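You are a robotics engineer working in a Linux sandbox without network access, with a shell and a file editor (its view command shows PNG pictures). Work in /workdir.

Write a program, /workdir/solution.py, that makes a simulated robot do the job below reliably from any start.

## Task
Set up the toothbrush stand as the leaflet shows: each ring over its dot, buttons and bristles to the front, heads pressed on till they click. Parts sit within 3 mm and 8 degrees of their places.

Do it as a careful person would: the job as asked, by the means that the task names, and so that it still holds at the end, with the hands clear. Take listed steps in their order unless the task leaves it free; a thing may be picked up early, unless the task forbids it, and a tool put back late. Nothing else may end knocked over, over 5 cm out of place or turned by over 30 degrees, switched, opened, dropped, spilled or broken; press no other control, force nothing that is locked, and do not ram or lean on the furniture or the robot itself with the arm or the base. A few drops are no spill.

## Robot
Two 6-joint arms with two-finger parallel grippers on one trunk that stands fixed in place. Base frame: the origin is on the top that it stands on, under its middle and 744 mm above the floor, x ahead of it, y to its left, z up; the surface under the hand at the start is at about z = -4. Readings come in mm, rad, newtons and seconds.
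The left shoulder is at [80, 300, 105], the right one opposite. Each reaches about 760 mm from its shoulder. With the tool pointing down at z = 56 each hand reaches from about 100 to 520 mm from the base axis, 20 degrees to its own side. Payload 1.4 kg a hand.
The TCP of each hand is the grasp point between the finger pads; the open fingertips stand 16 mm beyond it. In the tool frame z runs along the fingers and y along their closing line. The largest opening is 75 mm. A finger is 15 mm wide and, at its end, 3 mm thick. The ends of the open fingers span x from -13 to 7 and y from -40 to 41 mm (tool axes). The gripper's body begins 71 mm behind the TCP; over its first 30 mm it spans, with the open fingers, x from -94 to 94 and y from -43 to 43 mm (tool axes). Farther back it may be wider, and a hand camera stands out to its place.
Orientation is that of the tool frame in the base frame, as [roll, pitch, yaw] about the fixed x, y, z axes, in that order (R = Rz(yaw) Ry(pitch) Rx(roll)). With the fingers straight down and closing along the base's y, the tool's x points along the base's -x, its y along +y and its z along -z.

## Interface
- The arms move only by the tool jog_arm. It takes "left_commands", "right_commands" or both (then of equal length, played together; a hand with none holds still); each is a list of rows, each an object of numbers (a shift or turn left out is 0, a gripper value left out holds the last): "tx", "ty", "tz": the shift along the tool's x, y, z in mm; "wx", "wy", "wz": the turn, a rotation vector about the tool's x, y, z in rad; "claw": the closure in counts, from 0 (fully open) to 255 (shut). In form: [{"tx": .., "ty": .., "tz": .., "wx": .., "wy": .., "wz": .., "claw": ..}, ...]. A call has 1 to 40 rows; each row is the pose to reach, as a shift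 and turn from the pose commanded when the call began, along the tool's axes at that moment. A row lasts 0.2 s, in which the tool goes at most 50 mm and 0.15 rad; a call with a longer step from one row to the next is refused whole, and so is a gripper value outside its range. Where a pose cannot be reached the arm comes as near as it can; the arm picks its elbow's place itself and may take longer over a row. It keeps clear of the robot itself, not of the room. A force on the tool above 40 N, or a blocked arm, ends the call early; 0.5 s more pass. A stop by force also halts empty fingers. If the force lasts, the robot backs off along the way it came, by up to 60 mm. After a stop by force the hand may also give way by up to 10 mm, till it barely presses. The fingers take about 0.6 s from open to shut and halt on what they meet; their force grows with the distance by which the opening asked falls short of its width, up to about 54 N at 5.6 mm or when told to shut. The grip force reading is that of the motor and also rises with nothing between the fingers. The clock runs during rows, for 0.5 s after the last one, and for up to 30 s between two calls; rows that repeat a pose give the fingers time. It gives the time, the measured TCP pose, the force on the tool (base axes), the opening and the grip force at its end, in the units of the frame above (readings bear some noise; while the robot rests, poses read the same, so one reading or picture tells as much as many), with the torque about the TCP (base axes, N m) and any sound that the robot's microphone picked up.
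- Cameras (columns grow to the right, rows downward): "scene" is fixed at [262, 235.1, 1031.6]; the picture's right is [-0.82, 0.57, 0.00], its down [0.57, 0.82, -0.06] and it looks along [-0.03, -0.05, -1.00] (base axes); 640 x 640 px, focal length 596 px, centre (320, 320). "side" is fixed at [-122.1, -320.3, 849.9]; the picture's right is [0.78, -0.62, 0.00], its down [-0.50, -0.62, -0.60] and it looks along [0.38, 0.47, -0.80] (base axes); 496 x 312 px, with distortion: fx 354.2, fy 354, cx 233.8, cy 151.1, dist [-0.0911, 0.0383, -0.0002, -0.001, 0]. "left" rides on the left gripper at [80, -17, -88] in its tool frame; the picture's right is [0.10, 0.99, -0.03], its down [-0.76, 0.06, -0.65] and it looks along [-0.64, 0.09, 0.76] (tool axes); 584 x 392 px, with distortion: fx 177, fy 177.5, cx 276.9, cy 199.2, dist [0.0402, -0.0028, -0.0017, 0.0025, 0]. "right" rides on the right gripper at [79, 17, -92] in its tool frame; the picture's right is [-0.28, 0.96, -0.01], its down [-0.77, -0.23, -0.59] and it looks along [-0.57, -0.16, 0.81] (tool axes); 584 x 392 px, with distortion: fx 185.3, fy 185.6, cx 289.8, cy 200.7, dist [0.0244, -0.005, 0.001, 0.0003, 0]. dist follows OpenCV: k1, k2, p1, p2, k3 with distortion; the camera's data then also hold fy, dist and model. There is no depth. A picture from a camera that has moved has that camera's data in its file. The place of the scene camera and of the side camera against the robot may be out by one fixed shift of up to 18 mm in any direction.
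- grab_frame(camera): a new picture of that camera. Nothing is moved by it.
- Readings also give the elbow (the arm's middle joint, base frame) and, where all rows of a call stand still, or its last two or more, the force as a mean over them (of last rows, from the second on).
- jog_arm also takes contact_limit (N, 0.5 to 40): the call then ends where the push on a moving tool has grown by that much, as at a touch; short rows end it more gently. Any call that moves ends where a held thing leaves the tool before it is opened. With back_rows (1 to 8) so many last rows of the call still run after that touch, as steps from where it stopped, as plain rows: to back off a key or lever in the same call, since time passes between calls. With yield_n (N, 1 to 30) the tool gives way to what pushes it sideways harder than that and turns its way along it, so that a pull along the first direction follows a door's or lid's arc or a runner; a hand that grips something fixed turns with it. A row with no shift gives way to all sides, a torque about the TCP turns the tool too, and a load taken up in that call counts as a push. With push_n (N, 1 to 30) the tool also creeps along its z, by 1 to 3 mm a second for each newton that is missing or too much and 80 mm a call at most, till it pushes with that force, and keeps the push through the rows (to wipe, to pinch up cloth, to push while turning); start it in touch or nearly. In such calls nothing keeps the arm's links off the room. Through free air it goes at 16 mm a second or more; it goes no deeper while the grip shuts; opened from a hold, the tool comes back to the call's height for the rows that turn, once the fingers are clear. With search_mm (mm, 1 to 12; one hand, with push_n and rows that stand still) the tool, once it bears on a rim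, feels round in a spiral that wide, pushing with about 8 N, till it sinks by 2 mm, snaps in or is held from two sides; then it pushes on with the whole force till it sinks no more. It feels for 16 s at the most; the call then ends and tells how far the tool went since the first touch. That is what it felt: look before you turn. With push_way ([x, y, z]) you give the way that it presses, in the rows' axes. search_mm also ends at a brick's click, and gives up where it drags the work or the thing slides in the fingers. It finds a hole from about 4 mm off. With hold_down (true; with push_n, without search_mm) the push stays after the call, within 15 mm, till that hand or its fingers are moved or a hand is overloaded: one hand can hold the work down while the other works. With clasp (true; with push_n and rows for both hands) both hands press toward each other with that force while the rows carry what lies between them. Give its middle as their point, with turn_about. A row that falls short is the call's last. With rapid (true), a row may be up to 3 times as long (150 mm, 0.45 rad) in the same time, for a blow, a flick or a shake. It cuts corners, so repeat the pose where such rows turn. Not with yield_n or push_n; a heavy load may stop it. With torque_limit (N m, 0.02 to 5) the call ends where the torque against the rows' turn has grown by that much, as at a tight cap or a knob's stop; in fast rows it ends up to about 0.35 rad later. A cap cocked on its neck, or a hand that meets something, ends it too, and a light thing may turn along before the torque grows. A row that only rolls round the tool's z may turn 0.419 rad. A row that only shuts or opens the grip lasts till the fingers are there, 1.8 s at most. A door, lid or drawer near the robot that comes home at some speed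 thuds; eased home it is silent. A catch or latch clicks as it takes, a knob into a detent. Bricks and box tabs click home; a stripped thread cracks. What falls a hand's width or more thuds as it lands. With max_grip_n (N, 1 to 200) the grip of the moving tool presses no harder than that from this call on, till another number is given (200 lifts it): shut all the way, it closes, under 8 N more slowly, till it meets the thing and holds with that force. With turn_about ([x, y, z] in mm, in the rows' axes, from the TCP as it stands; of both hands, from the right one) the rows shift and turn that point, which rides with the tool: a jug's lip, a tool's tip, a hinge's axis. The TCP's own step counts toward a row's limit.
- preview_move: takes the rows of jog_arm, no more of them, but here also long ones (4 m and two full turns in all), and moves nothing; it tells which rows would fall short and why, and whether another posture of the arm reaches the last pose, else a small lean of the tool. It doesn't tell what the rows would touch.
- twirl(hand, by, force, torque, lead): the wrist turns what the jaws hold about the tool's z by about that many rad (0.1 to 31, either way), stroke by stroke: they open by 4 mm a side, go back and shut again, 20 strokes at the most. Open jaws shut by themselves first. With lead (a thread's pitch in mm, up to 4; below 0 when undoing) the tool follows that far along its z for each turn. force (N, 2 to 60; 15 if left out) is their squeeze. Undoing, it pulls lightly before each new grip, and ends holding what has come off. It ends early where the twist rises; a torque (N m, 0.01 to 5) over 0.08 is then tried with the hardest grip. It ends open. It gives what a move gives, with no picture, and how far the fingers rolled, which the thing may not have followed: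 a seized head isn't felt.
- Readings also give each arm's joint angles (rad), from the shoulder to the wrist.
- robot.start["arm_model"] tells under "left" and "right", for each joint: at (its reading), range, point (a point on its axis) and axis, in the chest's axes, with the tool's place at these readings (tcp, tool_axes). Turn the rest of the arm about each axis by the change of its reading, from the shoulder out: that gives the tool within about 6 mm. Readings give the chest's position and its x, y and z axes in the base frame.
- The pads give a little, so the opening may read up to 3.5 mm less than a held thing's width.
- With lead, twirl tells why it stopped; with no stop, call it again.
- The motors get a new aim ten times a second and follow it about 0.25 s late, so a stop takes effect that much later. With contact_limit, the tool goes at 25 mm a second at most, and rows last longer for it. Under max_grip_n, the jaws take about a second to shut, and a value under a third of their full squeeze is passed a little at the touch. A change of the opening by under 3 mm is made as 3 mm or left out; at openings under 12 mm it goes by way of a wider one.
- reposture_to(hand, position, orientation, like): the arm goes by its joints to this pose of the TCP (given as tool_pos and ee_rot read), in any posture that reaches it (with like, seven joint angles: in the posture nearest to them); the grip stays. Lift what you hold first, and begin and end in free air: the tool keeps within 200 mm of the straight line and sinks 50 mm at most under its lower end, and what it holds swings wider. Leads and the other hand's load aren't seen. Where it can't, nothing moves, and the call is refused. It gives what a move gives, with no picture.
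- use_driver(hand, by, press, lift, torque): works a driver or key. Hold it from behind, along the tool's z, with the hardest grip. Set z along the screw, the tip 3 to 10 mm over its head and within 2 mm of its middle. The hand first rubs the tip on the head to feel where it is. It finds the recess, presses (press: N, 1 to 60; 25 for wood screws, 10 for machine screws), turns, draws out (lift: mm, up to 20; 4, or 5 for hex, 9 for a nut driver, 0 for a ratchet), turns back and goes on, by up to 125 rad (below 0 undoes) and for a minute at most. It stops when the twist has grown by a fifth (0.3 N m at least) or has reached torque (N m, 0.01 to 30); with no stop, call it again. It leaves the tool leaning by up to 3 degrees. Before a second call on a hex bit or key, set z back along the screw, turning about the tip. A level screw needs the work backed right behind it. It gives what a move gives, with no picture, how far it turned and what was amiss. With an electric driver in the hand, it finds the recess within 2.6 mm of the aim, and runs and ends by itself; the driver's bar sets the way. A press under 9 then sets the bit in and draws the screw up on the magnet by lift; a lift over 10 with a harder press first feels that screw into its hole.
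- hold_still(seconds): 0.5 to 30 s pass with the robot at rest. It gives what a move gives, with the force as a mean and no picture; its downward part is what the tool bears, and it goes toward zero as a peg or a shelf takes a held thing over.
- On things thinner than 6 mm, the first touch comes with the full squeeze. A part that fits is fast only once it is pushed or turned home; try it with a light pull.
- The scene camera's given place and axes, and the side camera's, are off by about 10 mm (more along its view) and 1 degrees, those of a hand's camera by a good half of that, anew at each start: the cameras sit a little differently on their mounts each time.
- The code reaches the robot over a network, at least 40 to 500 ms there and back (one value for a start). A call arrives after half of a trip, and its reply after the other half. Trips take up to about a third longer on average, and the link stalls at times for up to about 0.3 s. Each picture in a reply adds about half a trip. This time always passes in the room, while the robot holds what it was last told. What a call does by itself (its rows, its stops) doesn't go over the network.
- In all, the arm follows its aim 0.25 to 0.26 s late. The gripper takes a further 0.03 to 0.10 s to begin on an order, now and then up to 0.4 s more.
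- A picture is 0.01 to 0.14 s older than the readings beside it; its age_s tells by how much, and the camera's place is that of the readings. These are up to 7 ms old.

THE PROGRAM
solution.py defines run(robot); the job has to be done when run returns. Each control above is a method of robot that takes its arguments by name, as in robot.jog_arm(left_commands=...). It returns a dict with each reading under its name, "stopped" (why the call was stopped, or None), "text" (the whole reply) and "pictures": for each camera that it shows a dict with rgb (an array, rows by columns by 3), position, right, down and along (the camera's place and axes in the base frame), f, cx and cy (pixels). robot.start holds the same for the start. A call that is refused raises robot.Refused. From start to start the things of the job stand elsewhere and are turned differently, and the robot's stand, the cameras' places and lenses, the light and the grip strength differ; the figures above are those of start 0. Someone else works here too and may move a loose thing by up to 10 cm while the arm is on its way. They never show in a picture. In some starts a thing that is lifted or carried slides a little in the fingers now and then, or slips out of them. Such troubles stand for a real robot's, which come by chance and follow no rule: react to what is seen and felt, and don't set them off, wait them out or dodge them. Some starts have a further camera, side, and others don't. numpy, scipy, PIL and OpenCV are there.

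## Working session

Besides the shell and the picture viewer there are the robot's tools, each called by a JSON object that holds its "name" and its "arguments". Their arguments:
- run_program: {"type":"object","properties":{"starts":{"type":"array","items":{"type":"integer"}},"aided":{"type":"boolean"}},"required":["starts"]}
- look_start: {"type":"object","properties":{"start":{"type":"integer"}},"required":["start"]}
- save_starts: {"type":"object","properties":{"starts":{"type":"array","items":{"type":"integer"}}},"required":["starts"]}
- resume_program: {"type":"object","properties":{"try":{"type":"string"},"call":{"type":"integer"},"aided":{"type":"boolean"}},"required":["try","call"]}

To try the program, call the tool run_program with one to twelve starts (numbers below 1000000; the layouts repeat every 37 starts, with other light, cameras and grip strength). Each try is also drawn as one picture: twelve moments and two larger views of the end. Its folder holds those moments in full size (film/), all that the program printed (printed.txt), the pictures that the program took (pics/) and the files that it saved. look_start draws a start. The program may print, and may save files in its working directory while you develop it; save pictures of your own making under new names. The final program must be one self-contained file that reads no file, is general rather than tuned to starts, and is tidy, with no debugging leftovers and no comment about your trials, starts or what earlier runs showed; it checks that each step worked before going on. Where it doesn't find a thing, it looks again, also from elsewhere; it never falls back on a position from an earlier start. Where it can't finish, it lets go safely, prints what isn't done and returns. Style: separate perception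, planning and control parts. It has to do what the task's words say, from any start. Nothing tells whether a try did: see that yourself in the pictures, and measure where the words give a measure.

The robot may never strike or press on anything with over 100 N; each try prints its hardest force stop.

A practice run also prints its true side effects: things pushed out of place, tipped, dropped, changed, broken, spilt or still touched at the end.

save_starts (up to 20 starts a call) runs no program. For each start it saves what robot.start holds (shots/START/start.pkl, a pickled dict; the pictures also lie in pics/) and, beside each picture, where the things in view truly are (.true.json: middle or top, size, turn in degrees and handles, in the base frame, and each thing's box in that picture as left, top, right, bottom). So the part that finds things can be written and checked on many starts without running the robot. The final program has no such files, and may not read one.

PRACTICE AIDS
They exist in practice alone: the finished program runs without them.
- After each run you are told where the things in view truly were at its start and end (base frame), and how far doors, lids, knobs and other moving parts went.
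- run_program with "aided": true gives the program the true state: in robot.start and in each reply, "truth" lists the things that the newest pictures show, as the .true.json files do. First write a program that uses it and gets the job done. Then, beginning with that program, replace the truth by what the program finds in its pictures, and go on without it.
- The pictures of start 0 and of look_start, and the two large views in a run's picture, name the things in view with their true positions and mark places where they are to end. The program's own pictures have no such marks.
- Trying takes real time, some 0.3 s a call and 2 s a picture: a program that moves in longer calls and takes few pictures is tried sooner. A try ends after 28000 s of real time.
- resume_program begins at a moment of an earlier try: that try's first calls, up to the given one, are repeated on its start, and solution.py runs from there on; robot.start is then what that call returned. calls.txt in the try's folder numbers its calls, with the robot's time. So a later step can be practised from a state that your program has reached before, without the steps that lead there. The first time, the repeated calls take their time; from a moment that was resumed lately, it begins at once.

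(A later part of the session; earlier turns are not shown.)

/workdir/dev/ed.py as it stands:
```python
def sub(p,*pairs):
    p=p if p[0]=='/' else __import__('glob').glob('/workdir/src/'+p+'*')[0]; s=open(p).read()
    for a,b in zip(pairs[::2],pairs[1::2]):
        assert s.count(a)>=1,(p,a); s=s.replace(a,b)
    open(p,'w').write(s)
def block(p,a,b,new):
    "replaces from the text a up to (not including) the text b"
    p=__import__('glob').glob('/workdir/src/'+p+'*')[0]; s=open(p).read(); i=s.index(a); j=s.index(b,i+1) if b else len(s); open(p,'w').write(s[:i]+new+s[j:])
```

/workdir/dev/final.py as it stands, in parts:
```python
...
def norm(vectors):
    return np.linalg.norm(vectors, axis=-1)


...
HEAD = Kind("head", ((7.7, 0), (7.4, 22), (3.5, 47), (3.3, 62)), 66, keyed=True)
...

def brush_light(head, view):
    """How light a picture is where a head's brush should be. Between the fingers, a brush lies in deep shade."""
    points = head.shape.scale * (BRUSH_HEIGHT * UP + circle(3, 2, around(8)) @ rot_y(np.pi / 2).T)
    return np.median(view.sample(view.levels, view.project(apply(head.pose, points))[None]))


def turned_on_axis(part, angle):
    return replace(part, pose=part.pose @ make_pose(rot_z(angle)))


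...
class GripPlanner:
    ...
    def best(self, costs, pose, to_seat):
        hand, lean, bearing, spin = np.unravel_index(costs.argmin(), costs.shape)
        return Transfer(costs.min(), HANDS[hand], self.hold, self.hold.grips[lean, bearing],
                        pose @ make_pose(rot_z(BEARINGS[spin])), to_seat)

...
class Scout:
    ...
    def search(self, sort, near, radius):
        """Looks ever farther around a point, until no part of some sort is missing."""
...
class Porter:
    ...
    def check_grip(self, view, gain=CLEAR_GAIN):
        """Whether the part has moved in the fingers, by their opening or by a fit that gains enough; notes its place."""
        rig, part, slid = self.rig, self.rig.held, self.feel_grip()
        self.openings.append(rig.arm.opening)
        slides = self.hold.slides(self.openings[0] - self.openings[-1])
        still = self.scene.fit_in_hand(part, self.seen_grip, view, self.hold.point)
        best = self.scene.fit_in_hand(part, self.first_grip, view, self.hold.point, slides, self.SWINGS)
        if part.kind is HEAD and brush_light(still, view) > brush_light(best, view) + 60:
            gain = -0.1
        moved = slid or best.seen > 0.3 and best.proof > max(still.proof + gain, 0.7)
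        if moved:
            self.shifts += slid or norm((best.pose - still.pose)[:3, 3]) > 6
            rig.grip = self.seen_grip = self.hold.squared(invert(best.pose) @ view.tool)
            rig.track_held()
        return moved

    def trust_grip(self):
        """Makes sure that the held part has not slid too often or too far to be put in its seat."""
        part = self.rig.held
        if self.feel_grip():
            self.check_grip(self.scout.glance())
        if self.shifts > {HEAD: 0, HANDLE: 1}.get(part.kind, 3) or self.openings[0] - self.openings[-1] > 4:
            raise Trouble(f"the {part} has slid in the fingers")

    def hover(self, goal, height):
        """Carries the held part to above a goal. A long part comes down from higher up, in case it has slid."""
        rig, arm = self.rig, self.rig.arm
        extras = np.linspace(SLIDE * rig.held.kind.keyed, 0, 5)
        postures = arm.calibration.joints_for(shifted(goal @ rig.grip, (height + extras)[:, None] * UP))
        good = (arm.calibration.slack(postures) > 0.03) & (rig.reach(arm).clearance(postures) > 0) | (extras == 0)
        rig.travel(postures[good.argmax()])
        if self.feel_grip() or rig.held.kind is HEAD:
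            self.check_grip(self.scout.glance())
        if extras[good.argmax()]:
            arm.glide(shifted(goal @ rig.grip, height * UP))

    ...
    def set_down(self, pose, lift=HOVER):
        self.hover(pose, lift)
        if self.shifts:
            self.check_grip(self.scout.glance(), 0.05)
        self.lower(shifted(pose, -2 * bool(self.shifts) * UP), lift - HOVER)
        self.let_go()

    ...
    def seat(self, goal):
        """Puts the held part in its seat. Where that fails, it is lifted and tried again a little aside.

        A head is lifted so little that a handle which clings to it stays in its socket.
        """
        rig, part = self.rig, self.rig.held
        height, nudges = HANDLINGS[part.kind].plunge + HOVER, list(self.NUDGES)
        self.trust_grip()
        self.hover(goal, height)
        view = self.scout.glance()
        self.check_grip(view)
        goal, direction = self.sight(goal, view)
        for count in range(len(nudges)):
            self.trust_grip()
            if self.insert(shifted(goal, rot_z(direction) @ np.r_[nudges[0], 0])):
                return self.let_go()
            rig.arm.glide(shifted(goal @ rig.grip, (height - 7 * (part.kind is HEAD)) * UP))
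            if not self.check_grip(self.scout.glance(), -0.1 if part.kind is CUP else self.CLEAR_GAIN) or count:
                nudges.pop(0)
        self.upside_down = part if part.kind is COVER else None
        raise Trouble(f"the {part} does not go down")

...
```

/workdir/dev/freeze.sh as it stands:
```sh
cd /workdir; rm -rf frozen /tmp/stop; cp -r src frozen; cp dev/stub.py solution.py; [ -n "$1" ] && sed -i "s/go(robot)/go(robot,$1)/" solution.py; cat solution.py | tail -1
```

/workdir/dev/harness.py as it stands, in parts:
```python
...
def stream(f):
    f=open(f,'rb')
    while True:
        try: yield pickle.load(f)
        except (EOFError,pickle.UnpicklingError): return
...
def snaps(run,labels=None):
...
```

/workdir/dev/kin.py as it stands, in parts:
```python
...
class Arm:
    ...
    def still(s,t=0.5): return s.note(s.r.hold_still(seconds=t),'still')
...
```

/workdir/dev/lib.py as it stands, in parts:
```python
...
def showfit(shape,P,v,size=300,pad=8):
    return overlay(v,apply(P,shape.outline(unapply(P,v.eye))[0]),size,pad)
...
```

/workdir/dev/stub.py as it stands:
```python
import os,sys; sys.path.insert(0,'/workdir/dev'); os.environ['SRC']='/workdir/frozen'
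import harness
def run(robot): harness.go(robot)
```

```bash
cd /workdir/dev && cat > u23.py <<'EOF'
from harness import *
lib.debug=lambda *a:None
ims=[];im2=[]
for run,ns in (('044_start70',(350,439,441,466)),):
  for lab,n,V,S,p,T in snaps(run,('in hand',)):
    if n not in ns: continue
    h=min((q for q in S.parts if q.kind.name=='head'),key=lambda q:norm(q.middle-p.middle)); v=V[0]; h.kind=HEAD
    ims.append(showfit(h.shape,h.pose,v,330,30)); im2.append(showfit(p.shape,p.pose,v,330,30)); print(n,brush_light(h,v),brush_light(p,v))
cv2.imwrite('/workdir/pics/a.png',np.vstack([np.hstack(ims),np.hstack(im2)])[...,::-1])
EOF
python u23.py;  awk '$1+0>=436 && $1+0<=560' ../runs/044_start70/log.txt | grep -av "watch\|examine\|press\|in hand" | cut -c1-150
```

```text
350 336.93115 319.96622
439 162.76001 299.81592
441 161.61888 302.91412
466 162.27092 262.9522
436 lifted None white head [ 142 -562   61] y17 t0 s0.90 {d[-3.4  0.9  3. ] dy0 t1} 12.20
436 INJECTED slide 36
441 hover white head [315 -75 227] y-178 t2 s0.90 {d[ 3.5 -0.9 35.9] dy-1 t4} 11.90
441    target 0.90 0.90 [0.28 1.04 0.85] -0.64
442    lower 19.00 [ 5.84  2.05 10.87] [-0.5 -1.2  5.9]
444 jam white head [313 -70 225] y-178 t1 s0.90 {d[ 4.2 -1.4 36. ] dy-1 t3}
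447    lower 19.00 [ 7.07  0.89 10.05] [-1.   0.2  6.8]
449 jam white head [317 -75 224] y-179 t1 s0.90 {d[ 4.1 -1.7 36.4] dy-1 t3}
452    lower 19.00 [ 5.42  0.78 10.02] [ 0.2 -0.6  6.1]
454 jam white head [312 -72 224] y-178 t0 s0.90 {d[ 5.2 -1.5 36. ] dy-0 t2}
457    lower 19.00 [4.89 0.3  9.56] [-0.1 -0.5  5.2]
459 jam white head [311 -75 224] y-178 t0 s0.90 {d[ 4.3 -0.7 35.8] dy-0 t2}
462    lower 19.00 [ 4.89 -0.05  9.21] [ 0.4 -0.3  5.6]
464 jam white head [315 -72 223] y-178 t0 s0.90 {d[ 5.5 -1.  35.4] dy1 t1}
466 PRINT white head (left): the white head has slid in the fingers
474    found white head [312 -72 185] y-178 t0 s0.52 {d[ 2.2  2.9 -1.8] dy1 t3}
478    found white head [313 -75 186] y-177 t0 s0.42 {d[ 2.9  0.5 -1.4] dy2 t3}
478 verify white head (left) [-1.03  0.84  0.38] 0.79
478 plan white head (left) left 2.94 True
492 at grip white head [313 -75 186] y-177 t0 s0.90 {d[ 2.9  0.5 -1.4] dy2 t3} 1.73 [-0.8  0.8 -0.9]
492    seen 0.67 0.96 [-0.34 -0.79  0.2 ]
493 gripped 12.80 13.99 [-1.   2.2  0.1]
494 lifted None white head [314 -73 217] y-177 t1 s0.90 {d[ 2.1 -1.1 -1.7] dy2 t0} 12.80
498 hover white head [311 -73 213] y-178 t1 s0.90 {d[ 1.9 -1.  -1.3] dy1 t1} 12.80
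498    target 0.80 0.62 [-1.65  0.37 -0.09] -1.52
499    lower 19.00 [-1.    1.77 -5.36] [ 0.9 -1.6  0.5]
505    lower 13.50 [ 0.3  -0.03 -1.94] [ 1.7 -1.2  0. ]
506    lower 9.00 [ 0.93  0.59 -1.68] [-0.2 -0.9 -0.2]
507    lower 4.25 [-0.35  1.17 -4.94] [ 1.  -2.   0.4]
508    lower -0.50 [ 0.17  1.3  -3.98] [ 1.3 -1.1 -0.2]
509 down white head [312 -73 189] y-178 t1 s0.90 {d[ 2.7 -0.6 -1.5] dy1 t0}
521 HEARD None stopped in row 2 (left hand): the arm was blocked (hand on something outside); the commanded pose is now the measured one
531 PRINT white head (left): the white head is on its shaft, but has not clicked
540    found white head [ 343 -405   44] y-162 t0 s0.75 {d[1.3 1.3 2.9] dy0 t0}
540 plan white head (middle) right 4.17 True
550 at grip white head [ 343 -405   44] y-162 t0 s0.90 {d[1.1 1.1 3. ] dy0 t0} 1.58 [-1.7  0.1 -0.3]
550    seen 0.94 1.00 [-1.36  0.31 -0.42]
551 gripped 12.40 13.99 [-0.7  0.7 -0.3]
552 lifted None white head [ 343 -404   68] y-162 t1 s0.90 {d[0.1 1.7 2.6] dy-2 t1} 12.40
556 hover white head [ 314 -125  224] y-178 t0 s0.90 {d[1.  1.  2.6] dy-2 t1} 12.40
556    target 0.83 0.85 [-0.84 -0.46  0.12] -0.86
557    lower 19.00 [0.73 1.24 3.26] [1.6 0.5 1.8]
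```

View /workdir/pics/a.png

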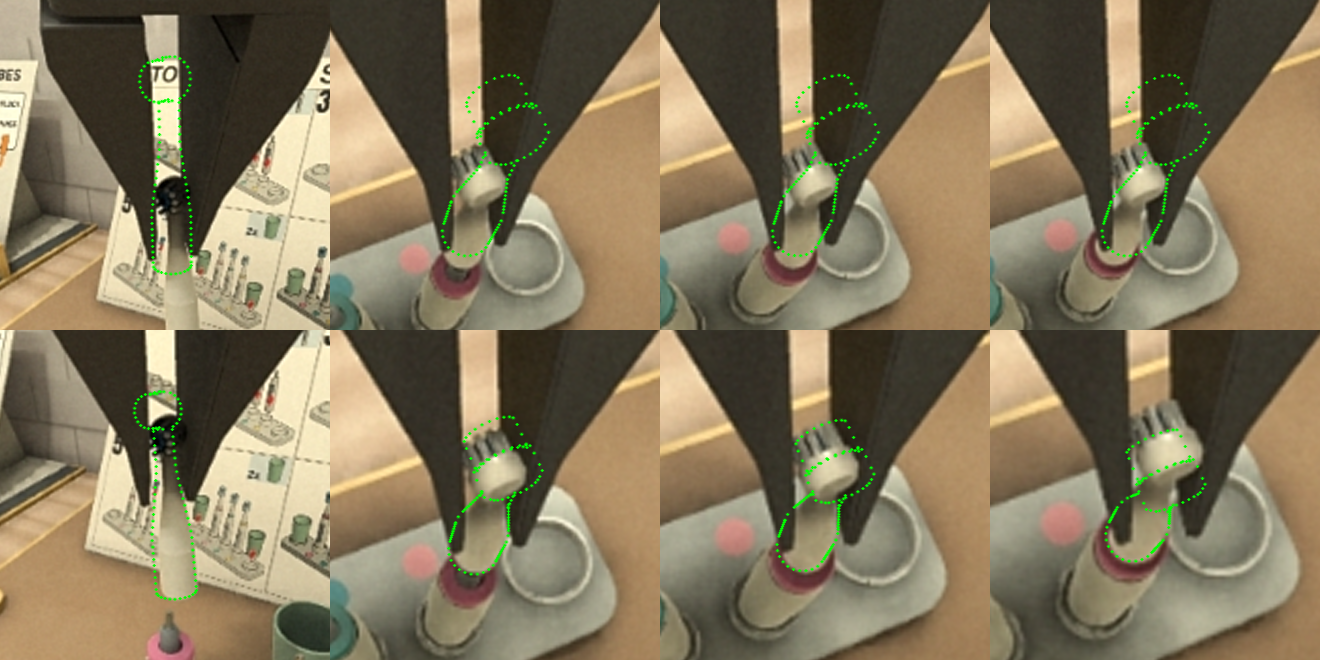

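```bash
cd /workdir/runs && grep -a "has not clicked" */log.txt */printed.txt | cut -c1-120; python - <<'EOF'
import glob,re
for f in sorted(glob.glob('0[234]*/log.txt')):
    L=open(f,errors='ignore').read().splitlines(); seq=[]
    for i,l in enumerate(L):
        if ' down white head' in l:
            P=[];j=i+1
            while j<len(L) and ('press' in L[j] or 'HEARD' in L[j]):
                if 'press' in L[j]: w=L[j].split(); P.append((float(w[2]),w[-2],w[-1]))
                j+=1
            if P and f>='026':
                k=next((n for n,p in enumerate(P) if p[2]=='True'),None)
                d=re.search(r'\{.*',l); 
                if k is None: print(f[:12],l.split()[0],'NOCLICK',d and d[0],[p[1] for p in P[:13]])
                else: seq.append('%d'%P[k][0])
    if seq: print(f[:12],' '.join(seq),end='; ')
EOF
```

```text
044_start70/log.txt:531 PRINT white head (left): the white head is on its shaft, but has not clicked
044_start70/printed.txt:[531] white head (left): the white head is on its shaft, but has not clicked
026_start2/l 21 21 21; 026_start4/l 21 21; 026_start56/ 21 24 24; 026_start7/l 24 21; 026_start9/l 21 21 21; 027_start11/ 21 21; 027_start14/ 21 21; 027_start4/l 21 21 24; 027_start50/ 24 24; 027_start7/l 24 21 24; 027_start8/l 964 NOCLICK {d[-2.2  2.6 -0.1] dy0 t1} ['-0.18]', '-0.66]', '-2.59]', '-2.89]', '-3.86]', '-4.53]']
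027_start8/l 21 24; 028_start15/ 21 21 24; 028_start16/ 24 21 21; 028_start18/ 21 21 21; 028_start19/ 21 21 21; 028_start21/ 18 21 21; 028_start22/ 24 21 21; 028_start24/ 21 21 21; 028_start25/ 21 21 21; 028_start27/ 24 21 24; 028_start30/ 21 21 24; 030_start54/ 422 NOCLICK {d[-3.4  0.9 -0.4] dy-1 t1} ['-2.68', '-2.68', '-2.68', '-2.68', '-2.68', '-2.68', '-2.68', '-2.68', '-2.68', '-1.91', '-1.91', '-1.91', '-1.91']
030_start54/ 24; 030_start63/ 24 24; 031_start29/ 24 24 24; 031_start37/ 21 21 21; 031_start38/ 27 27 21; 031_start39/ 21 21 21; 031_start40/ 24 21 21; 031_start41/ 21 24 21; 031_start44/ 24 21; 031_start54/ 24 24 21; 031_start63/ 24 21 21; 032_start44/ 24 18 24; 032_start45/ 24 21 24; 032_start46/ 21 21 21; 032_start48/ 21 21 21; 032_start49/ 21 24 21; 032_start51/ 21 21 21; 032_start52/ 21 21 21; 032_start53/ 21 21 21; 032_start55/ 21 21 21; 032_start57/ 21 24 24; 032_start58/ 21 21 21; 040_start80/ 21 21; 043_start70/ 496 NOCLICK {d[1.3 1.6 2.2] dy2 t1} ['2.31', '3.36', '8.43', '19.40', '19.40', '19.40', '19.40']
043_start70/ 513 NOCLICK {d[2.3 1.  1.8] dy2 t1} ['0.79', '0.79', '3.51', '9.37', '22.54', '22.54', '22.54', '22.54']
043_start80/ 520 NOCLICK {d[-0.3 -0.4  0.9] dy1 t0} ['0.28']
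043_start80/ 21 24; 044_start70/ 509 NOCLICK {d[ 2.7 -0.6 -1.5] dy1 t0} ['3.40', '5.75', '5.75', '5.75', '5.75', '5.75', '5.75', '6.00', '8.64', '11.61', '11.61', '11.61', '11.61']
044_start73/ 24 18; 
```

```bash
cd /workdir/dev && cat > u24.py <<'EOF'
from harness import *
S=stream('/workdir/runs/044_start70/calls.pkl'); next(S)
for n,(name,k,r) in enumerate(S,1):
    if 438<=n<=535 and (r.get('truth') or r.get('heard')):
        T=[t for t in r.get('truth',[]) if norm(np.array(t['centre'][:2])-[312,-74])<25 and 'stand' not in t['name']]
        print(n,name,r.get('heard'),[(t['name'].split()[-1],t['centre'],t['tilt'],t['yaw']) for t in T])
    if 440<=n<=470 and re.search('hear|sound|click|snap',r['text']): print(n,r['text'][:300])
EOF
python u24.py
```

```text
438 jog_arm None [('handle', [313.0, -74.0, 95.0], 0, -89.0), ('ring', [313.0, -74.0, 144.0], 0, -37.0), ('head', [309.0, -75.0, 207.0], 2, -87.0)]
439 grab_frame None [('handle', [313.0, -74.0, 95.0], 0, -89.0), ('ring', [313.0, -74.0, 144.0], 0, -37.0), ('head', [309.0, -75.0, 207.0], 2, -87.0)]
440 jog_arm None [('handle', [315.0, -73.0, 96.0], 2, -89.0), ('ring', [316.0, -72.0, 144.0], 2, -37.0), ('head', [312.0, -74.0, 191.0], 4, -87.0)]
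441 grab_frame None [('handle', [315.0, -73.0, 96.0], 2, -89.0), ('ring', [316.0, -72.0, 144.0], 2, -37.0), ('head', [312.0, -74.0, 191.0], 4, -87.0)]
442 jog_arm None [('handle', [316.0, -71.0, 96.0], 4, -90.0), ('ring', [318.0, -68.0, 144.0], 4, -38.0), ('head', [314.0, -70.0, 189.0], 6, -87.0)]
443 jog_arm None [('handle', [312.0, -70.0, 96.0], 3, -89.0), ('ring', [312.0, -68.0, 144.0], 3, -38.0), ('head', [309.0, -69.0, 189.0], 3, -87.0)]
444 grab_frame None [('handle', [312.0, -71.0, 96.0], 3, -89.0), ('ring', [312.0, -68.0, 144.0], 3, -38.0), ('head', [309.0, -69.0, 189.0], 3, -87.0)]
445 jog_arm None [('handle', [314.0, -72.0, 96.0], 3, -89.0), ('ring', [315.0, -70.0, 144.0], 3, -38.0), ('head', [313.0, -72.0, 189.0], 5, -87.0)]
446 grab_frame None [('handle', [314.0, -72.0, 96.0], 3, -89.0), ('ring', [315.0, -70.0, 144.0], 3, -38.0), ('head', [313.0, -72.0, 189.0], 5, -87.0)]
447 jog_arm None [('handle', [317.0, -73.0, 96.0], 4, -89.0), ('ring', [320.0, -71.0, 144.0], 4, -38.0), ('head', [317.0, -73.0, 188.0], 5, -88.0)]
448 jog_arm None [('handle', [314.0, -73.0, 96.0], 2, -89.0), ('ring', [315.0, -71.0, 144.0], 2, -38.0), ('head', [313.0, -73.0, 188.0], 3, -88.0)]
449 grab_frame None [('handle', [314.0, -73.0, 96.0], 2, -89.0), ('ring', [315.0, -71.0, 144.0], 2, -38.0), ('head', [313.0, -73.0, 188.0], 3, -88.0)]
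450 jog_arm None [('handle', [315.0, -72.0, 96.0], 3, -89.0), ('ring', [317.0, -69.0, 144.0], 3, -38.0), ('head', [314.0, -71.0, 188.0], 5, -88.0)]
451 grab_frame None [('handle', [315.0, -72.0, 96.0], 3, -89.0), ('ring', [317.0, -69.0, 144.0], 3, -38.0), ('head', [314.0, -71.0, 188.0], 5, -88.0)]
452 jog_arm None [('handle', [314.0, -71.0, 96.0], 3, -89.0), ('ring', [316.0, -68.0, 144.0], 3, -38.0), ('head', [312.0, -70.0, 188.0], 5, -88.0)]
453 jog_arm None [('handle', [311.0, -71.0, 96.0], 3, -89.0), ('ring', [310.0, -69.0, 144.0], 3, -38.0), ('head', [307.0, -70.0, 188.0], 2, -88.0)]
454 grab_frame None [('handle', [311.0, -71.0, 96.0], 3, -89.0), ('ring', [310.0, -69.0, 144.0], 3, -38.0), ('head', [307.0, -70.0, 188.0], 2, -88.0)]
455 jog_arm None [('handle', [314.0, -73.0, 95.0], 1, -89.0), ('ring', [315.0, -72.0, 144.0], 1, -38.0), ('head', [312.0, -74.0, 188.0], 4, -88.0)]
456 grab_frame None [('handle', [314.0, -73.0, 95.0], 1, -89.0), ('ring', [315.0, -72.0, 144.0], 1, -38.0), ('head', [312.0, -74.0, 188.0], 4, -88.0)]
457 jog_arm None [('handle', [314.0, -73.0, 95.0], 1, -90.0), ('ring', [315.0, -72.0, 144.0], 1, -38.0), ('head', [312.0, -74.0, 188.0], 4, -88.0)]
458 jog_arm None [('handle', [311.0, -74.0, 95.0], 1, -90.0), ('ring', [310.0, -73.0, 144.0], 1, -38.0), ('head', [307.0, -74.0, 188.0], 2, -88.0)]
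459 grab_frame None [('handle', [311.0, -74.0, 95.0], 1, -90.0), ('ring', [310.0, -73.0, 144.0], 1, -38.0), ('head', [307.0, -74.0, 188.0], 2, -88.0)]
460 jog_arm None [('handle', [314.0, -73.0, 95.0], 1, -90.0), ('ring', [315.0, -72.0, 144.0], 1, -38.0), ('head', [313.0, -73.0, 188.0], 2, -89.0)]
461 grab_frame None [('handle', [314.0, -73.0, 95.0], 1, -90.0), ('ring', [315.0, -72.0, 144.0], 1, -38.0), ('head', [313.0, -73.0, 188.0], 2, -89.0)]
462 jog_arm None [('handle', [315.0, -72.0, 96.0], 2, -90.0), ('ring', [316.0, -71.0, 144.0], 2, -38.0), ('head', [314.0, -72.0, 188.0], 2, -89.0)]
463 jog_arm None [('handle', [312.0, -72.0, 95.0], 1, -90.0), ('ring', [312.0, -71.0, 144.0], 1, -38.0), ('head', [311.0, -71.0, 188.0], 1, -89.0)]
464 grab_frame None [('handle', [312.0, -72.0, 95.0], 1, -90.0), ('ring', [312.0, -71.0, 144.0], 1, -38.0), ('head', [310.0, -71.0, 188.0], 1, -89.0)]
465 jog_arm None [('handle', [313.0, -74.0, 95.0], 0, -90.0), ('ring', [313.0, -73.0, 144.0], 0, -38.0), ('head', [311.0, -74.0, 187.0], 2, -89.0)]
466 grab_frame None [('handle', [313.0, -74.0, 95.0], 0, -90.0), ('ring', [313.0, -73.0, 144.0], 0, -38.0), ('head', [311.0, -74.0, 187.0], 2, -89.0)]
467 jog_arm None [('handle', [313.0, -74.0, 95.0], 0, -90.0), ('ring', [313.0, -73.0, 144.0], 0, -38.0), ('head', [311.0, -74.0, 187.0], 2, -89.0)]
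468 jog_arm None [('handle', [313.0, -74.0, 95.0], 0, -90.0), ('ring', [313.0, -73.0, 144.0], 0, -38.0), ('head', [310.0, -75.0, 187.0], 3, -89.0)]
469 jog_arm None [('handle', [313.0, -74.0, 95.0], 0, -90.0), ('ring', [313.0, -73.0, 144.0], 0, -38.0), ('head', [310.0, -75.0, 187.0], 3, -89.0)]
470 jog_arm None [('handle', [313.0, -74.0, 95.0], 0, -90.0), ('ring', [313.0, -73.0, 144.0], 0, -38.0), ('head', [310.0, -75.0, 187.0], 3, -89.0)]
471 jog_arm None [('handle', [313.0, -74.0, 95.0], 0, -90.0), ('ring', [313.0, -73.0, 144.0], 0, -38.0), ('head', [310.0, -75.0, 187.0], 3, -89.0)]
472 grab_frame None [('handle', [313.0, -74.0, 95.0], 0, -90.0), ('ring', [313.0, -73.0, 144.0], 0, -38.0), ('head', [310.0, -75.0, 187.0], 3, -89.0)]
473 jog_arm None [('handle', [313.0, -74.0, 95.0], 0, -90.0), ('ring', [313.0, -73.0, 144.0], 0, -38.0), ('head', [310.0, -75.0, 187.0], 3, -89.0)]
474 grab_frame None [('handle', [313.0, -74.0, 95.0], 0, -90.0), ('ring', [313.0, -73.0, 144.0], 0, -38.0), ('head', [310.0, -75.0, 187.0], 3, -89.0)]
475 jog_arm None [('handle', [313.0, -74.0, 95.0], 0, -90.0), ('ring', [313.0, -73.0, 144.0], 0, -38.0), ('head', [310.0, -75.0, 187.0], 3, -89.0)]
476 grab_frame None [('handle', [313.0, -74.0, 95.0], 0, -90.0), ('ring', [313.0, -73.0, 144.0], 0, -38.0), ('head', [310.0, -75.0, 187.0], 3, -89.0)]
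477 jog_arm None [('handle', [313.0, -74.0, 95.0], 0, -90.0), ('ring', [313.0, -73.0, 144.0], 0, -38.0), ('head', [310.0, -75.0, 187.0], 3, -89.0)]
478 grab_frame None [('handle', [313.0, -74.0, 95.0], 0, -90.0), ('ring', [313.0, -73.0, 144.0], 0, -38.0), ('head', [310.0, -75.0, 187.0], 3, -89.0)]
479 jog_arm None [('handle', [313.0, -74.0, 95.0], 0, -90.0), ('ring', [313.0, -73.0, 144.0], 0, -38.0), ('head', [310.0, -75.0, 187.0], 3, -89.0)]
480 jog_arm None [('handle', [313.0, -74.0, 95.0], 0, -90.0), ('ring', [313.0, -73.0, 144.0], 0, -38.0), ('head', [310.0, -75.0, 187.0], 3, -89.0)]
481 reposture_to None [('handle', [313.0, -74.0, 95.0], 0, -90.0), ('ring', [313.0, -73.0, 144.0], 0, -38.0), ('head', [310.0, -75.0, 187.0], 3, -89.0)]
482 jog_arm None [('handle', [313.0, -74.0, 95.0], 0, -90.0), ('ring', [313.0, -73.0, 144.0], 0, -38.0), ('head', [310.0, -75.0, 187.0], 3, -89.0)]
483 jog_arm None [('handle', [313.0, -74.0, 95.0], 0, -90.0), ('ring', [313.0, -73.0, 144.0], 0, -38.0), ('head', [310.0, -75.0, 187.0], 3, -89.0)]
484 grab_frame None [('handle', [313.0, -74.0, 95.0], 0, -90.0), ('ring', [313.0, -73.0, 144.0], 0, -38.0), ('head', [310.0, -75.0, 187.0], 3, -89.0)]
485 jog_arm None [('handle', [313.0, -74.0, 95.0], 0, -90.0), ('ring', [313.0, -73.0, 144.0], 0, -38.0), ('head', [310.0, -75.0, 187.0], 3, -89.0)]
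486 jog_arm None [('handle', [313.0, -74.0, 95.0], 0, -90.0), ('ring', [313.0, -73.0, 144.0], 0, -38.0), ('head', [310.0, -75.0, 187.0], 3, -89.0)]
487 jog_arm None [('handle', [313.0, -74.0, 95.0], 0, -90.0), ('ring', [313.0, -73.0, 144.0], 0, -38.0), ('head', [310.0, -75.0, 187.0], 3, -89.0)]
488 jog_arm None [('handle', [313.0, -74.0, 95.0], 0, -90.0), ('ring', [313.0, -73.0, 144.0], 0, -38.0), ('head', [310.0, -75.0, 187.0], 3, -89.0)]
489 jog_arm None [('handle', [313.0, -74.0, 95.0], 0, -90.0), ('ring', [313.0, -73.0, 144.0], 0, -38.0), ('head', [310.0, -75.0, 187.0], 3, -89.0)]
490 jog_arm None [('handle', [313.0, -74.0, 95.0], 0, -90.0), ('ring', [313.0, -73.0, 144.0], 0, -38.0), ('head', [310.0, -75.0, 187.0], 3, -89.0)]
491 jog_arm None [('handle', [313.0, -74.0, 95.0], 0, -90.0), ('ring', [313.0, -73.0, 144.0], 0, -38.0), ('head', [310.0, -75.0, 187.0], 3, -89.0)]
492 grab_frame None [('handle', [313.0, -74.0, 95.0], 0, -90.0), ('ring', [313.0, -73.0, 144.0], 0, -38.0), ('head', [310.0, -75.0, 187.0], 3, -89.0)]
493 jog_arm None [('handle', [313.0, -73.0, 95.0], 1, -90.0), ('ring', [314.0, -72.0, 144.0], 1, -43.0), ('head', [312.0, -72.0, 188.0], 1, -89.0)]
494 jog_arm None [('handle', [313.0, -72.0, 127.0], 1, -90.0), ('ring', [313.0, -71.0, 176.0], 1, -43.0), ('head', [312.0, -72.0, 219.0], 0, -89.0)]
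495 jog_arm None [('handle', [308.0, -73.0, 155.0], 2, -90.0), ('ring', [309.0, -71.0, 203.0], 2, -44.0), ('head', [308.0, -72.0, 247.0], 0, -90.0)]
496 grab_frame None [('handle', [308.0, -73.0, 155.0], 2, -90.0), ('ring', [309.0, -71.0, 203.0], 2, -44.0), ('head', [308.0, -72.0, 247.0], 0, -90.0)]
497 jog_arm None [('handle', [309.0, -71.0, 122.0], 1, -90.0), ('ring', [310.0, -71.0, 170.0], 1, -44.0), ('head', [309.0, -72.0, 214.0], 1, -89.0)]
498 grab_frame None [('handle', [309.0, -71.0, 122.0], 1, -90.0), ('ring', [310.0, -71.0, 170.0], 1, -44.0), ('head', [309.0, -72.0, 214.0], 1, -89.0)]
499 jog_arm None [('handle', [309.0, -71.0, 117.0], 1, -90.0), ('ring', [310.0, -70.0, 166.0], 1, -44.0), ('head', [309.0, -71.0, 209.0], 0, -89.0)]
500 jog_arm None [('handle', [310.0, -72.0, 116.0], 1, -90.0), ('ring', [311.0, -71.0, 164.0], 1, -44.0), ('head', [309.0, -72.0, 208.0], 0, -89.0)]
501 jog_arm None [('handle', [310.0, -72.0, 116.0], 1, -90.0), ('ring', [311.0, -71.0, 164.0], 1, -44.0), ('head', [309.0, -72.0, 208.0], 0, -89.0)]
502 jog_arm None [('handle', [310.0, -73.0, 115.0], 1, -90.0), ('ring', [311.0, -72.0, 164.0], 1, -44.0), ('head', [310.0, -72.0, 207.0], 0, -89.0)]
503 jog_arm None [('handle', [310.0, -73.0, 115.0], 1, -90.0), ('ring', [311.0, -72.0, 163.0], 1, -44.0), ('head', [310.0, -73.0, 207.0], 0, -89.0)]
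504 jog_arm None [('handle', [310.0, -73.0, 115.0], 1, -90.0), ('ring', [311.0, -72.0, 163.0], 1, -44.0), ('head', [310.0, -73.0, 207.0], 0, -89.0)]
505 jog_arm None [('handle', [310.0, -73.0, 115.0], 1, -90.0), ('ring', [311.0, -72.0, 163.0], 1, -44.0), ('head', [310.0, -73.0, 207.0], 0, -89.0)]
506 jog_arm None [('handle', [312.0, -73.0, 110.0], 1, -90.0), ('ring', [311.0, -72.0, 159.0], 1, -44.0), ('head', [310.0, -72.0, 203.0], 0, -89.0)]
507 jog_arm None [('handle', [312.0, -72.0, 102.0], 1, -90.0), ('ring', [311.0, -71.0, 151.0], 1, -44.0), ('head', [309.0, -72.0, 195.0], 0, -89.0)]
508 jog_arm None [('handle', [312.0, -72.0, 98.0], 1, -90.0), ('ring', [311.0, -71.0, 147.0], 1, -44.0), ('head', [309.0, -72.0, 191.0], 0, -89.0)]
509 grab_frame None [('handle', [312.0, -72.0, 98.0], 1, -90.0), ('ring', [311.0, -71.0, 147.0], 1, -44.0), ('head', [309.0, -72.0, 191.0], 0, -89.0)]
510 jog_arm None [('handle', [312.0, -72.0, 95.0], 1, -90.0), ('ring', [311.0, -72.0, 144.0], 1, -44.0), ('head', [309.0, -71.0, 188.0], 0, -89.0)]
511 jog_arm None [('handle', [312.0, -73.0, 95.0], 1, -90.0), ('ring', [312.0, -73.0, 144.0], 1, -44.0), ('head', [310.0, -72.0, 188.0], 1, -89.0)]
512 jog_arm None [('handle', [312.0, -73.0, 95.0], 1, -90.0), ('ring', [312.0, -73.0, 144.0], 1, -44.0), ('head', [309.0, -72.0, 188.0], 1, -89.0)]
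513 jog_arm None [('handle', [311.0, -72.0, 95.0], 2, -90.0), ('ring', [310.0, -71.0, 144.0], 2, -44.0), ('head', [308.0, -70.0, 188.0], 0, -89.0)]
514 jog_arm None [('handle', [311.0, -72.0, 95.0], 2, -90.0), ('ring', [310.0, -71.0, 144.0], 2, -44.0), ('head', [308.0, -70.0, 188.0], 1, -89.0)]
515 jog_arm None [('handle', [311.0, -73.0, 95.0], 1, -90.0), ('ring', [310.0, -72.0, 144.0], 2, -44.0), ('head', [309.0, -72.0, 187.0], 1, -89.0)]
516 jog_arm None [('handle', [311.0, -73.0, 95.0], 1, -90.0), ('ring', [311.0, -72.0, 144.0], 1, -44.0), ('head', [309.0, -72.0, 186.0], 0, -89.0)]
517 jog_arm None [('handle', [311.0, -73.0, 95.0], 2, -90.0), ('ring', [310.0, -72.0, 144.0], 2, -44.0), ('head', [308.0, -72.0, 186.0], 1, -89.0)]
518 jog_arm None [('handle', [311.0, -73.0, 95.0], 2, -90.0), ('ring', [310.0, -72.0, 144.0], 2, -44.0), ('head', [308.0, -71.0, 185.0], 1, -89.0)]
519 jog_arm None [('handle', [312.0, -73.0, 95.0], 1, -90.0), ('ring', [311.0, -73.0, 144.0], 1, -44.0), ('head', [309.0, -72.0, 185.0], 2, -89.0)]
520 jog_arm None [('handle', [312.0, -73.0, 95.0], 1, -90.0), ('ring', [312.0, -73.0, 144.0], 0, -44.0), ('head', [310.0, -72.0, 185.0], 2, -89.0)]
521 jog_arm None [('handle', [311.0, -72.0, 96.0], 2, -90.0), ('ring', [311.0, -71.0, 144.0], 2, -44.0), ('head', [309.0, -70.0, 186.0], 2, -89.0)]
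522 reposture_to None [('handle', [312.0, -73.0, 95.0], 1, -90.0), ('ring', [312.0, -73.0, 144.0], 1, -44.0), ('head', [310.0, -72.0, 185.0], 2, -89.0)]
523 jog_arm None [('handle', [312.0, -74.0, 95.0], 1, -90.0), ('ring', [311.0, -73.0, 144.0], 1, -44.0), ('head', [310.0, -72.0, 185.0], 2, -89.0)]
524 jog_arm None [('handle', [311.0, -74.0, 95.0], 1, -90.0), ('ring', [311.0, -74.0, 144.0], 1, -44.0), ('head', [310.0, -72.0, 185.0], 2, -89.0)]
525 jog_arm None [('handle', [312.0, -74.0, 95.0], 0, -90.0), ('ring', [312.0, -74.0, 144.0], 0, -44.0), ('head', [310.0, -73.0, 185.0], 2, -89.0)]
526 jog_arm None [('handle', [312.0, -75.0, 95.0], 1, -90.0), ('ring', [312.0, -76.0, 144.0], 1, -44.0), ('head', [310.0, -74.0, 185.0], 3, -89.0)]
527 jog_arm None [('handle', [312.0, -76.0, 95.0], 1, -91.0), ('ring', [313.0, -77.0, 144.0], 1, -44.0), ('head', [311.0, -76.0, 185.0], 3, -89.0)]
528 jog_arm None [('handle', [311.0, -76.0, 95.0], 1, -90.0), ('ring', [311.0, -77.0, 144.0], 1, -44.0), ('head', [309.0, -76.0, 185.0], 2, -89.0)]
529 jog_arm None [('handle', [311.0, -76.0, 95.0], 1, -90.0), ('ring', [311.0, -77.0, 144.0], 1, -44.0), ('head', [309.0, -76.0, 185.0], 2, -89.0)]
530 jog_arm None [('handle', [311.0, -76.0, 95.0], 1, -91.0), ('ring', [311.0, -77.0, 144.0], 1, -44.0), ('head', [309.0, -76.0, 186.0], 2, -89.0)]
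531 jog_arm None [('handle', [311.0, -76.0, 95.0], 1, -91.0), ('ring', [311.0, -77.0, 144.0], 1, -44.0), ('head', [309.0, -76.0, 186.0], 2, -89.0)]
532 jog_arm None [('handle', [311.0, -76.0, 95.0], 1, -91.0), ('ring', [311.0, -77.0, 144.0], 1, -44.0), ('head', [309.0, -76.0, 186.0], 1, -89.0)]
533 jog_arm None [('handle', [312.0, -74.0, 95.0], 0, -91.0), ('ring', [313.0, -74.0, 144.0], 0, -44.0), ('head', [311.0, -73.0, 185.0], 2, -89.0)]
534 jog_arm None [('handle', [312.0, -74.0, 95.0], 0, -91.0), ('ring', [313.0, -74.0, 144.0], 0, -44.0), ('head', [311.0, -73.0, 185.0], 2, -89.0)]
535 jog_arm None [('handle', [312.0, -74.0, 95.0], 0, -91.0), ('ring', [313.0, -74.0, 144.0], 0, -44.0), ('head', [311.0, -73.0, 185.0], 2, -89.0)]
```

```bash
cd /workdir/dev && python - <<'EOF'
from ed import *
block('24','def brush_light(head, view):','def turned_on_axis','')
sub('65','''        if part.kind is HEAD and brush_light(still, view) > brush_light(best, view) + 60:
            gain = -0.1
        moved = slid or best.seen > 0.3 and best.proof > max(still.proof + gain, 0.7)
''','''        way = norm((best.pose - still.pose)[:3, 3])
        slid |= part.kind is HEAD and way > 12 and best.proof > max(still.proof + 0.03, 0.755)
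        moved = slid or best.seen > 0.3 and best.proof > max(still.proof + gain, 0.7)
''','''slid or norm((best.pose - still.pose)[:3, 3]) > 6''','''slid or way > 6''',
'''        """Whether the part has moved in the fingers, by their opening or by a fit that gains enough; notes its place."""
''','''        """Whether the part has moved in the fingers, by their opening or by a fit that gains enough; notes its place.

        For a head that hangs far out, little gain is enough: the fingers' edges pass for its outline where it was.
        """
''','''    def hover(self, goal, height):
        """Carries the held part to above a goal. A long part comes down from higher up, in case it has slid."""
''','''    def hover(self, goal, height, to_seat):
        """Carries the held part to above a goal. A long part comes down from higher up, in case it has slid."""
''','''        if extras[good.argmax()]:
''','''        if to_seat:
            self.trust_grip()
        if extras[good.argmax()]:
''','self.hover(pose, lift)','self.hover(pose, lift, to_seat=False)','self.hover(goal, height)','self.hover(goal, height, to_seat=True)')
EOF
cd .. && python dev/build.py && sh dev/freeze.sh 'slide=4,limit=560'
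```

```text
unused []
undefined []
lines 2999 long []
def run(robot): harness.go(robot,slide=4,limit=560)
```

{"name": "run_program", "arguments": {"starts": [70,75], "aided": true}}

```text
start 70: the program ran to its end; ended at 1413 s after 565 calls; force stops 0; side effects: teeth head is still touched; picture: runs/045_start70/film.png
truly, at the start (base frame, mm): toothbrush handle middle [251.0, 165.0, 79.0], turned 178.0 degrees; pink ring middle [232.0, 80.0, 11.0], turned -7.0 degrees; brush cover middle [157.0, -255.0, 12.0], turned 26.0 degrees; toothbrush handle middle [321.0, 167.0, 79.0], turned -19.0 degrees; teal ring middle [392.0, 64.0, 11.0], turned -77.0 degrees; brush cover middle [323.0, -500.0, 12.0], turned -126.0 degrees; toothbrush handle middle [391.0, 170.0, 79.0], turned -19.0 degrees; yellow ring middle [321.0, 104.0, 11.0], turned 35.0 degrees; brush cover middle [434.0, -356.0, 20.0], turned 53.0 degrees; mint rinsing cup middle [430.0, -118.0, 43.0], turned -105.0 degrees; mint rinsing cup middle [430.0, -261.0, 43.0], turned 131.0 degrees; brush head middle [256.0, -427.0, 41.0], turned -87.0 degrees; brush head middle [342.0, -406.0, 41.0], turned -72.0 degrees; brush head middle [416.0, -425.0, 41.0], turned -110.0 degrees; orange coupling middle [342.0, 355.0, 16.0], turned -44.0 degrees; inlet block middle [454.0, 411.0, 47.0], turned -96.0 degrees
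truly, at the end (base frame, mm): toothbrush handle middle [312.0, -75.0, 95.0], turned -88.0 degrees; pink ring middle [312.0, -74.0, 144.0], turned -35.0 degrees; brush cover middle [157.0, -255.0, 12.0], turned 26.0 degrees; toothbrush handle middle [314.0, -178.0, 95.0], turned -89.0 degrees; teal ring middle [315.0, -126.0, 144.0], turned -90.0 degrees; brush cover middle [323.0, -500.0, 12.0], turned -126.0 degrees; toothbrush handle middle [314.0, -125.0, 95.0], turned -88.0 degrees; yellow ring middle [313.0, -178.0, 144.0], turned -9.0 degrees; brush cover middle [434.0, -356.0, 20.0], turned 53.0 degrees; mint rinsing cup middle [430.0, -118.0, 43.0], turned -105.0 degrees; mint rinsing cup middle [430.0, -261.0, 43.0], turned 131.0 degrees; brush head middle [165.0, -33.0, 5.0], turned -23.0 degrees; brush head middle [313.0, -125.0, 183.0], turned -90.0 degrees; brush head middle [311.0, -179.0, 189.0], turned -87.0 degrees; toothbrush stand middle [303.0, -126.0, 25.0], turned -88.0 degrees; toothbrush work board middle [461.0, -121.0, 9.0], turned -88.0 degrees
[318] white head (left): the white head has slid in the fingers
[353] white head (left): the white head has slid in the fingers
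[389] white head (left): the white head has slid in the fingers
[417] white head (left): the white head is not where it should be
[447] white head (middle): the white head has slid in the fingers
calls 561 cpu 218 real 1752 mem 324

start 75: the program ran to its end; ended at 1295 s after 564 calls; force stops 0; side effects: teeth head is still touched; picture: runs/045_start75/film.png
truly, at the start (base frame, mm): toothbrush handle middle [136.0, 474.0, 78.0], turned 79.0 degrees; pink ring middle [232.0, 404.0, 8.0], turned 146.0 degrees; brush cover middle [126.0, -64.0, 8.0], turned -10.0 degrees; toothbrush handle middle [206.0, 492.0, 78.0], turned -111.0 degrees; teal ring middle [150.0, 363.0, 8.0], turned 141.0 degrees; brush cover middle [245.0, -196.0, 8.0], turned -86.0 degrees; toothbrush handle middle [276.0, 510.0, 78.0], turned 144.0 degrees; yellow ring middle [298.0, 402.0, 8.0], turned -159.0 degrees; brush cover middle [465.0, 46.0, 17.0], turned 176.0 degrees; mint rinsing cup middle [393.0, 217.0, 41.0], turned -118.0 degrees; mint rinsing cup middle [416.0, 148.0, 41.0], turned 122.0 degrees; brush head middle [277.0, -100.0, 39.0], turned -120.0 degrees; brush head middle [364.0, -77.0, 39.0], turned -99.0 degrees; brush head middle [429.0, -63.0, 39.0], turned -61.0 degrees; blue pyjama shorts middle [430.0, -331.0, 28.0], its own corners (two of the hem, then the upper outer ends) [[432.0, -379.0, -4.0], [545.0, -344.0, -4.0], [531.0, -235.0, 0.0], [380.0, -247.0, -2.0]], the middle of its top edge [499.0, -291.0, -4.0], 19% lying open; toothbrush work board middle [412.0, 232.0, 6.0], turned -76.0 degrees
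truly, at the end (base frame, mm): toothbrush handle middle [278.0, 142.0, 95.0], turned -76.0 degrees; pink ring middle [252.0, 246.0, 146.0], turned -5.0 degrees; brush cover middle [126.0, -64.0, 8.0], turned -10.0 degrees; toothbrush handle middle [251.0, 246.0, 95.0], turned -76.0 degrees; teal ring middle [265.0, 192.0, 146.0], turned -98.0 degrees; brush cover middle [245.0, -196.0, 8.0], turned -86.0 degrees; toothbrush handle middle [265.0, 193.0, 95.0], turned -75.0 degrees; yellow ring middle [277.0, 142.0, 146.0], turned -145.0 degrees; brush cover middle [465.0, 46.0, 17.0], turned 176.0 degrees; mint rinsing cup middle [393.0, 217.0, 41.0], turned -118.0 degrees; mint rinsing cup middle [416.0, 147.0, 41.0], turned 122.0 degrees; brush head middle [336.0, 382.0, 11.0], turned -148.0 degrees; brush head middle [389.0, -123.0, 7.0], turned 56.0 degrees; brush head middle [260.0, -49.0, 16.0], turned 61.0 degrees; toothbrush stand middle [253.0, 191.0, 23.0], turned -76.0 degrees; blue pyjama shorts middle [430.0, -331.0, 27.0], its own corners (two of the hem, then the upper outer ends) [[432.0, -379.0, -4.0], [545.0, -344.0, -4.0], [531.0, -235.0, -1.0], [380.0, -248.0, -2.0]], the middle of its top edge [499.0, -290.0, -4.0], 19% lying open
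[383] white head (left): the white head has slid in the fingers
[419] white head (left): the white head has slipped out
[430] white head (left): the white head is not where it should be
[455] white head (left): the fingers do not get to the white head
[467] white head (left): the white head is not where it should be
[495] white head (middle): the white head has slid in the fingers
calls 561 cpu 276 real 1866 mem 325
```

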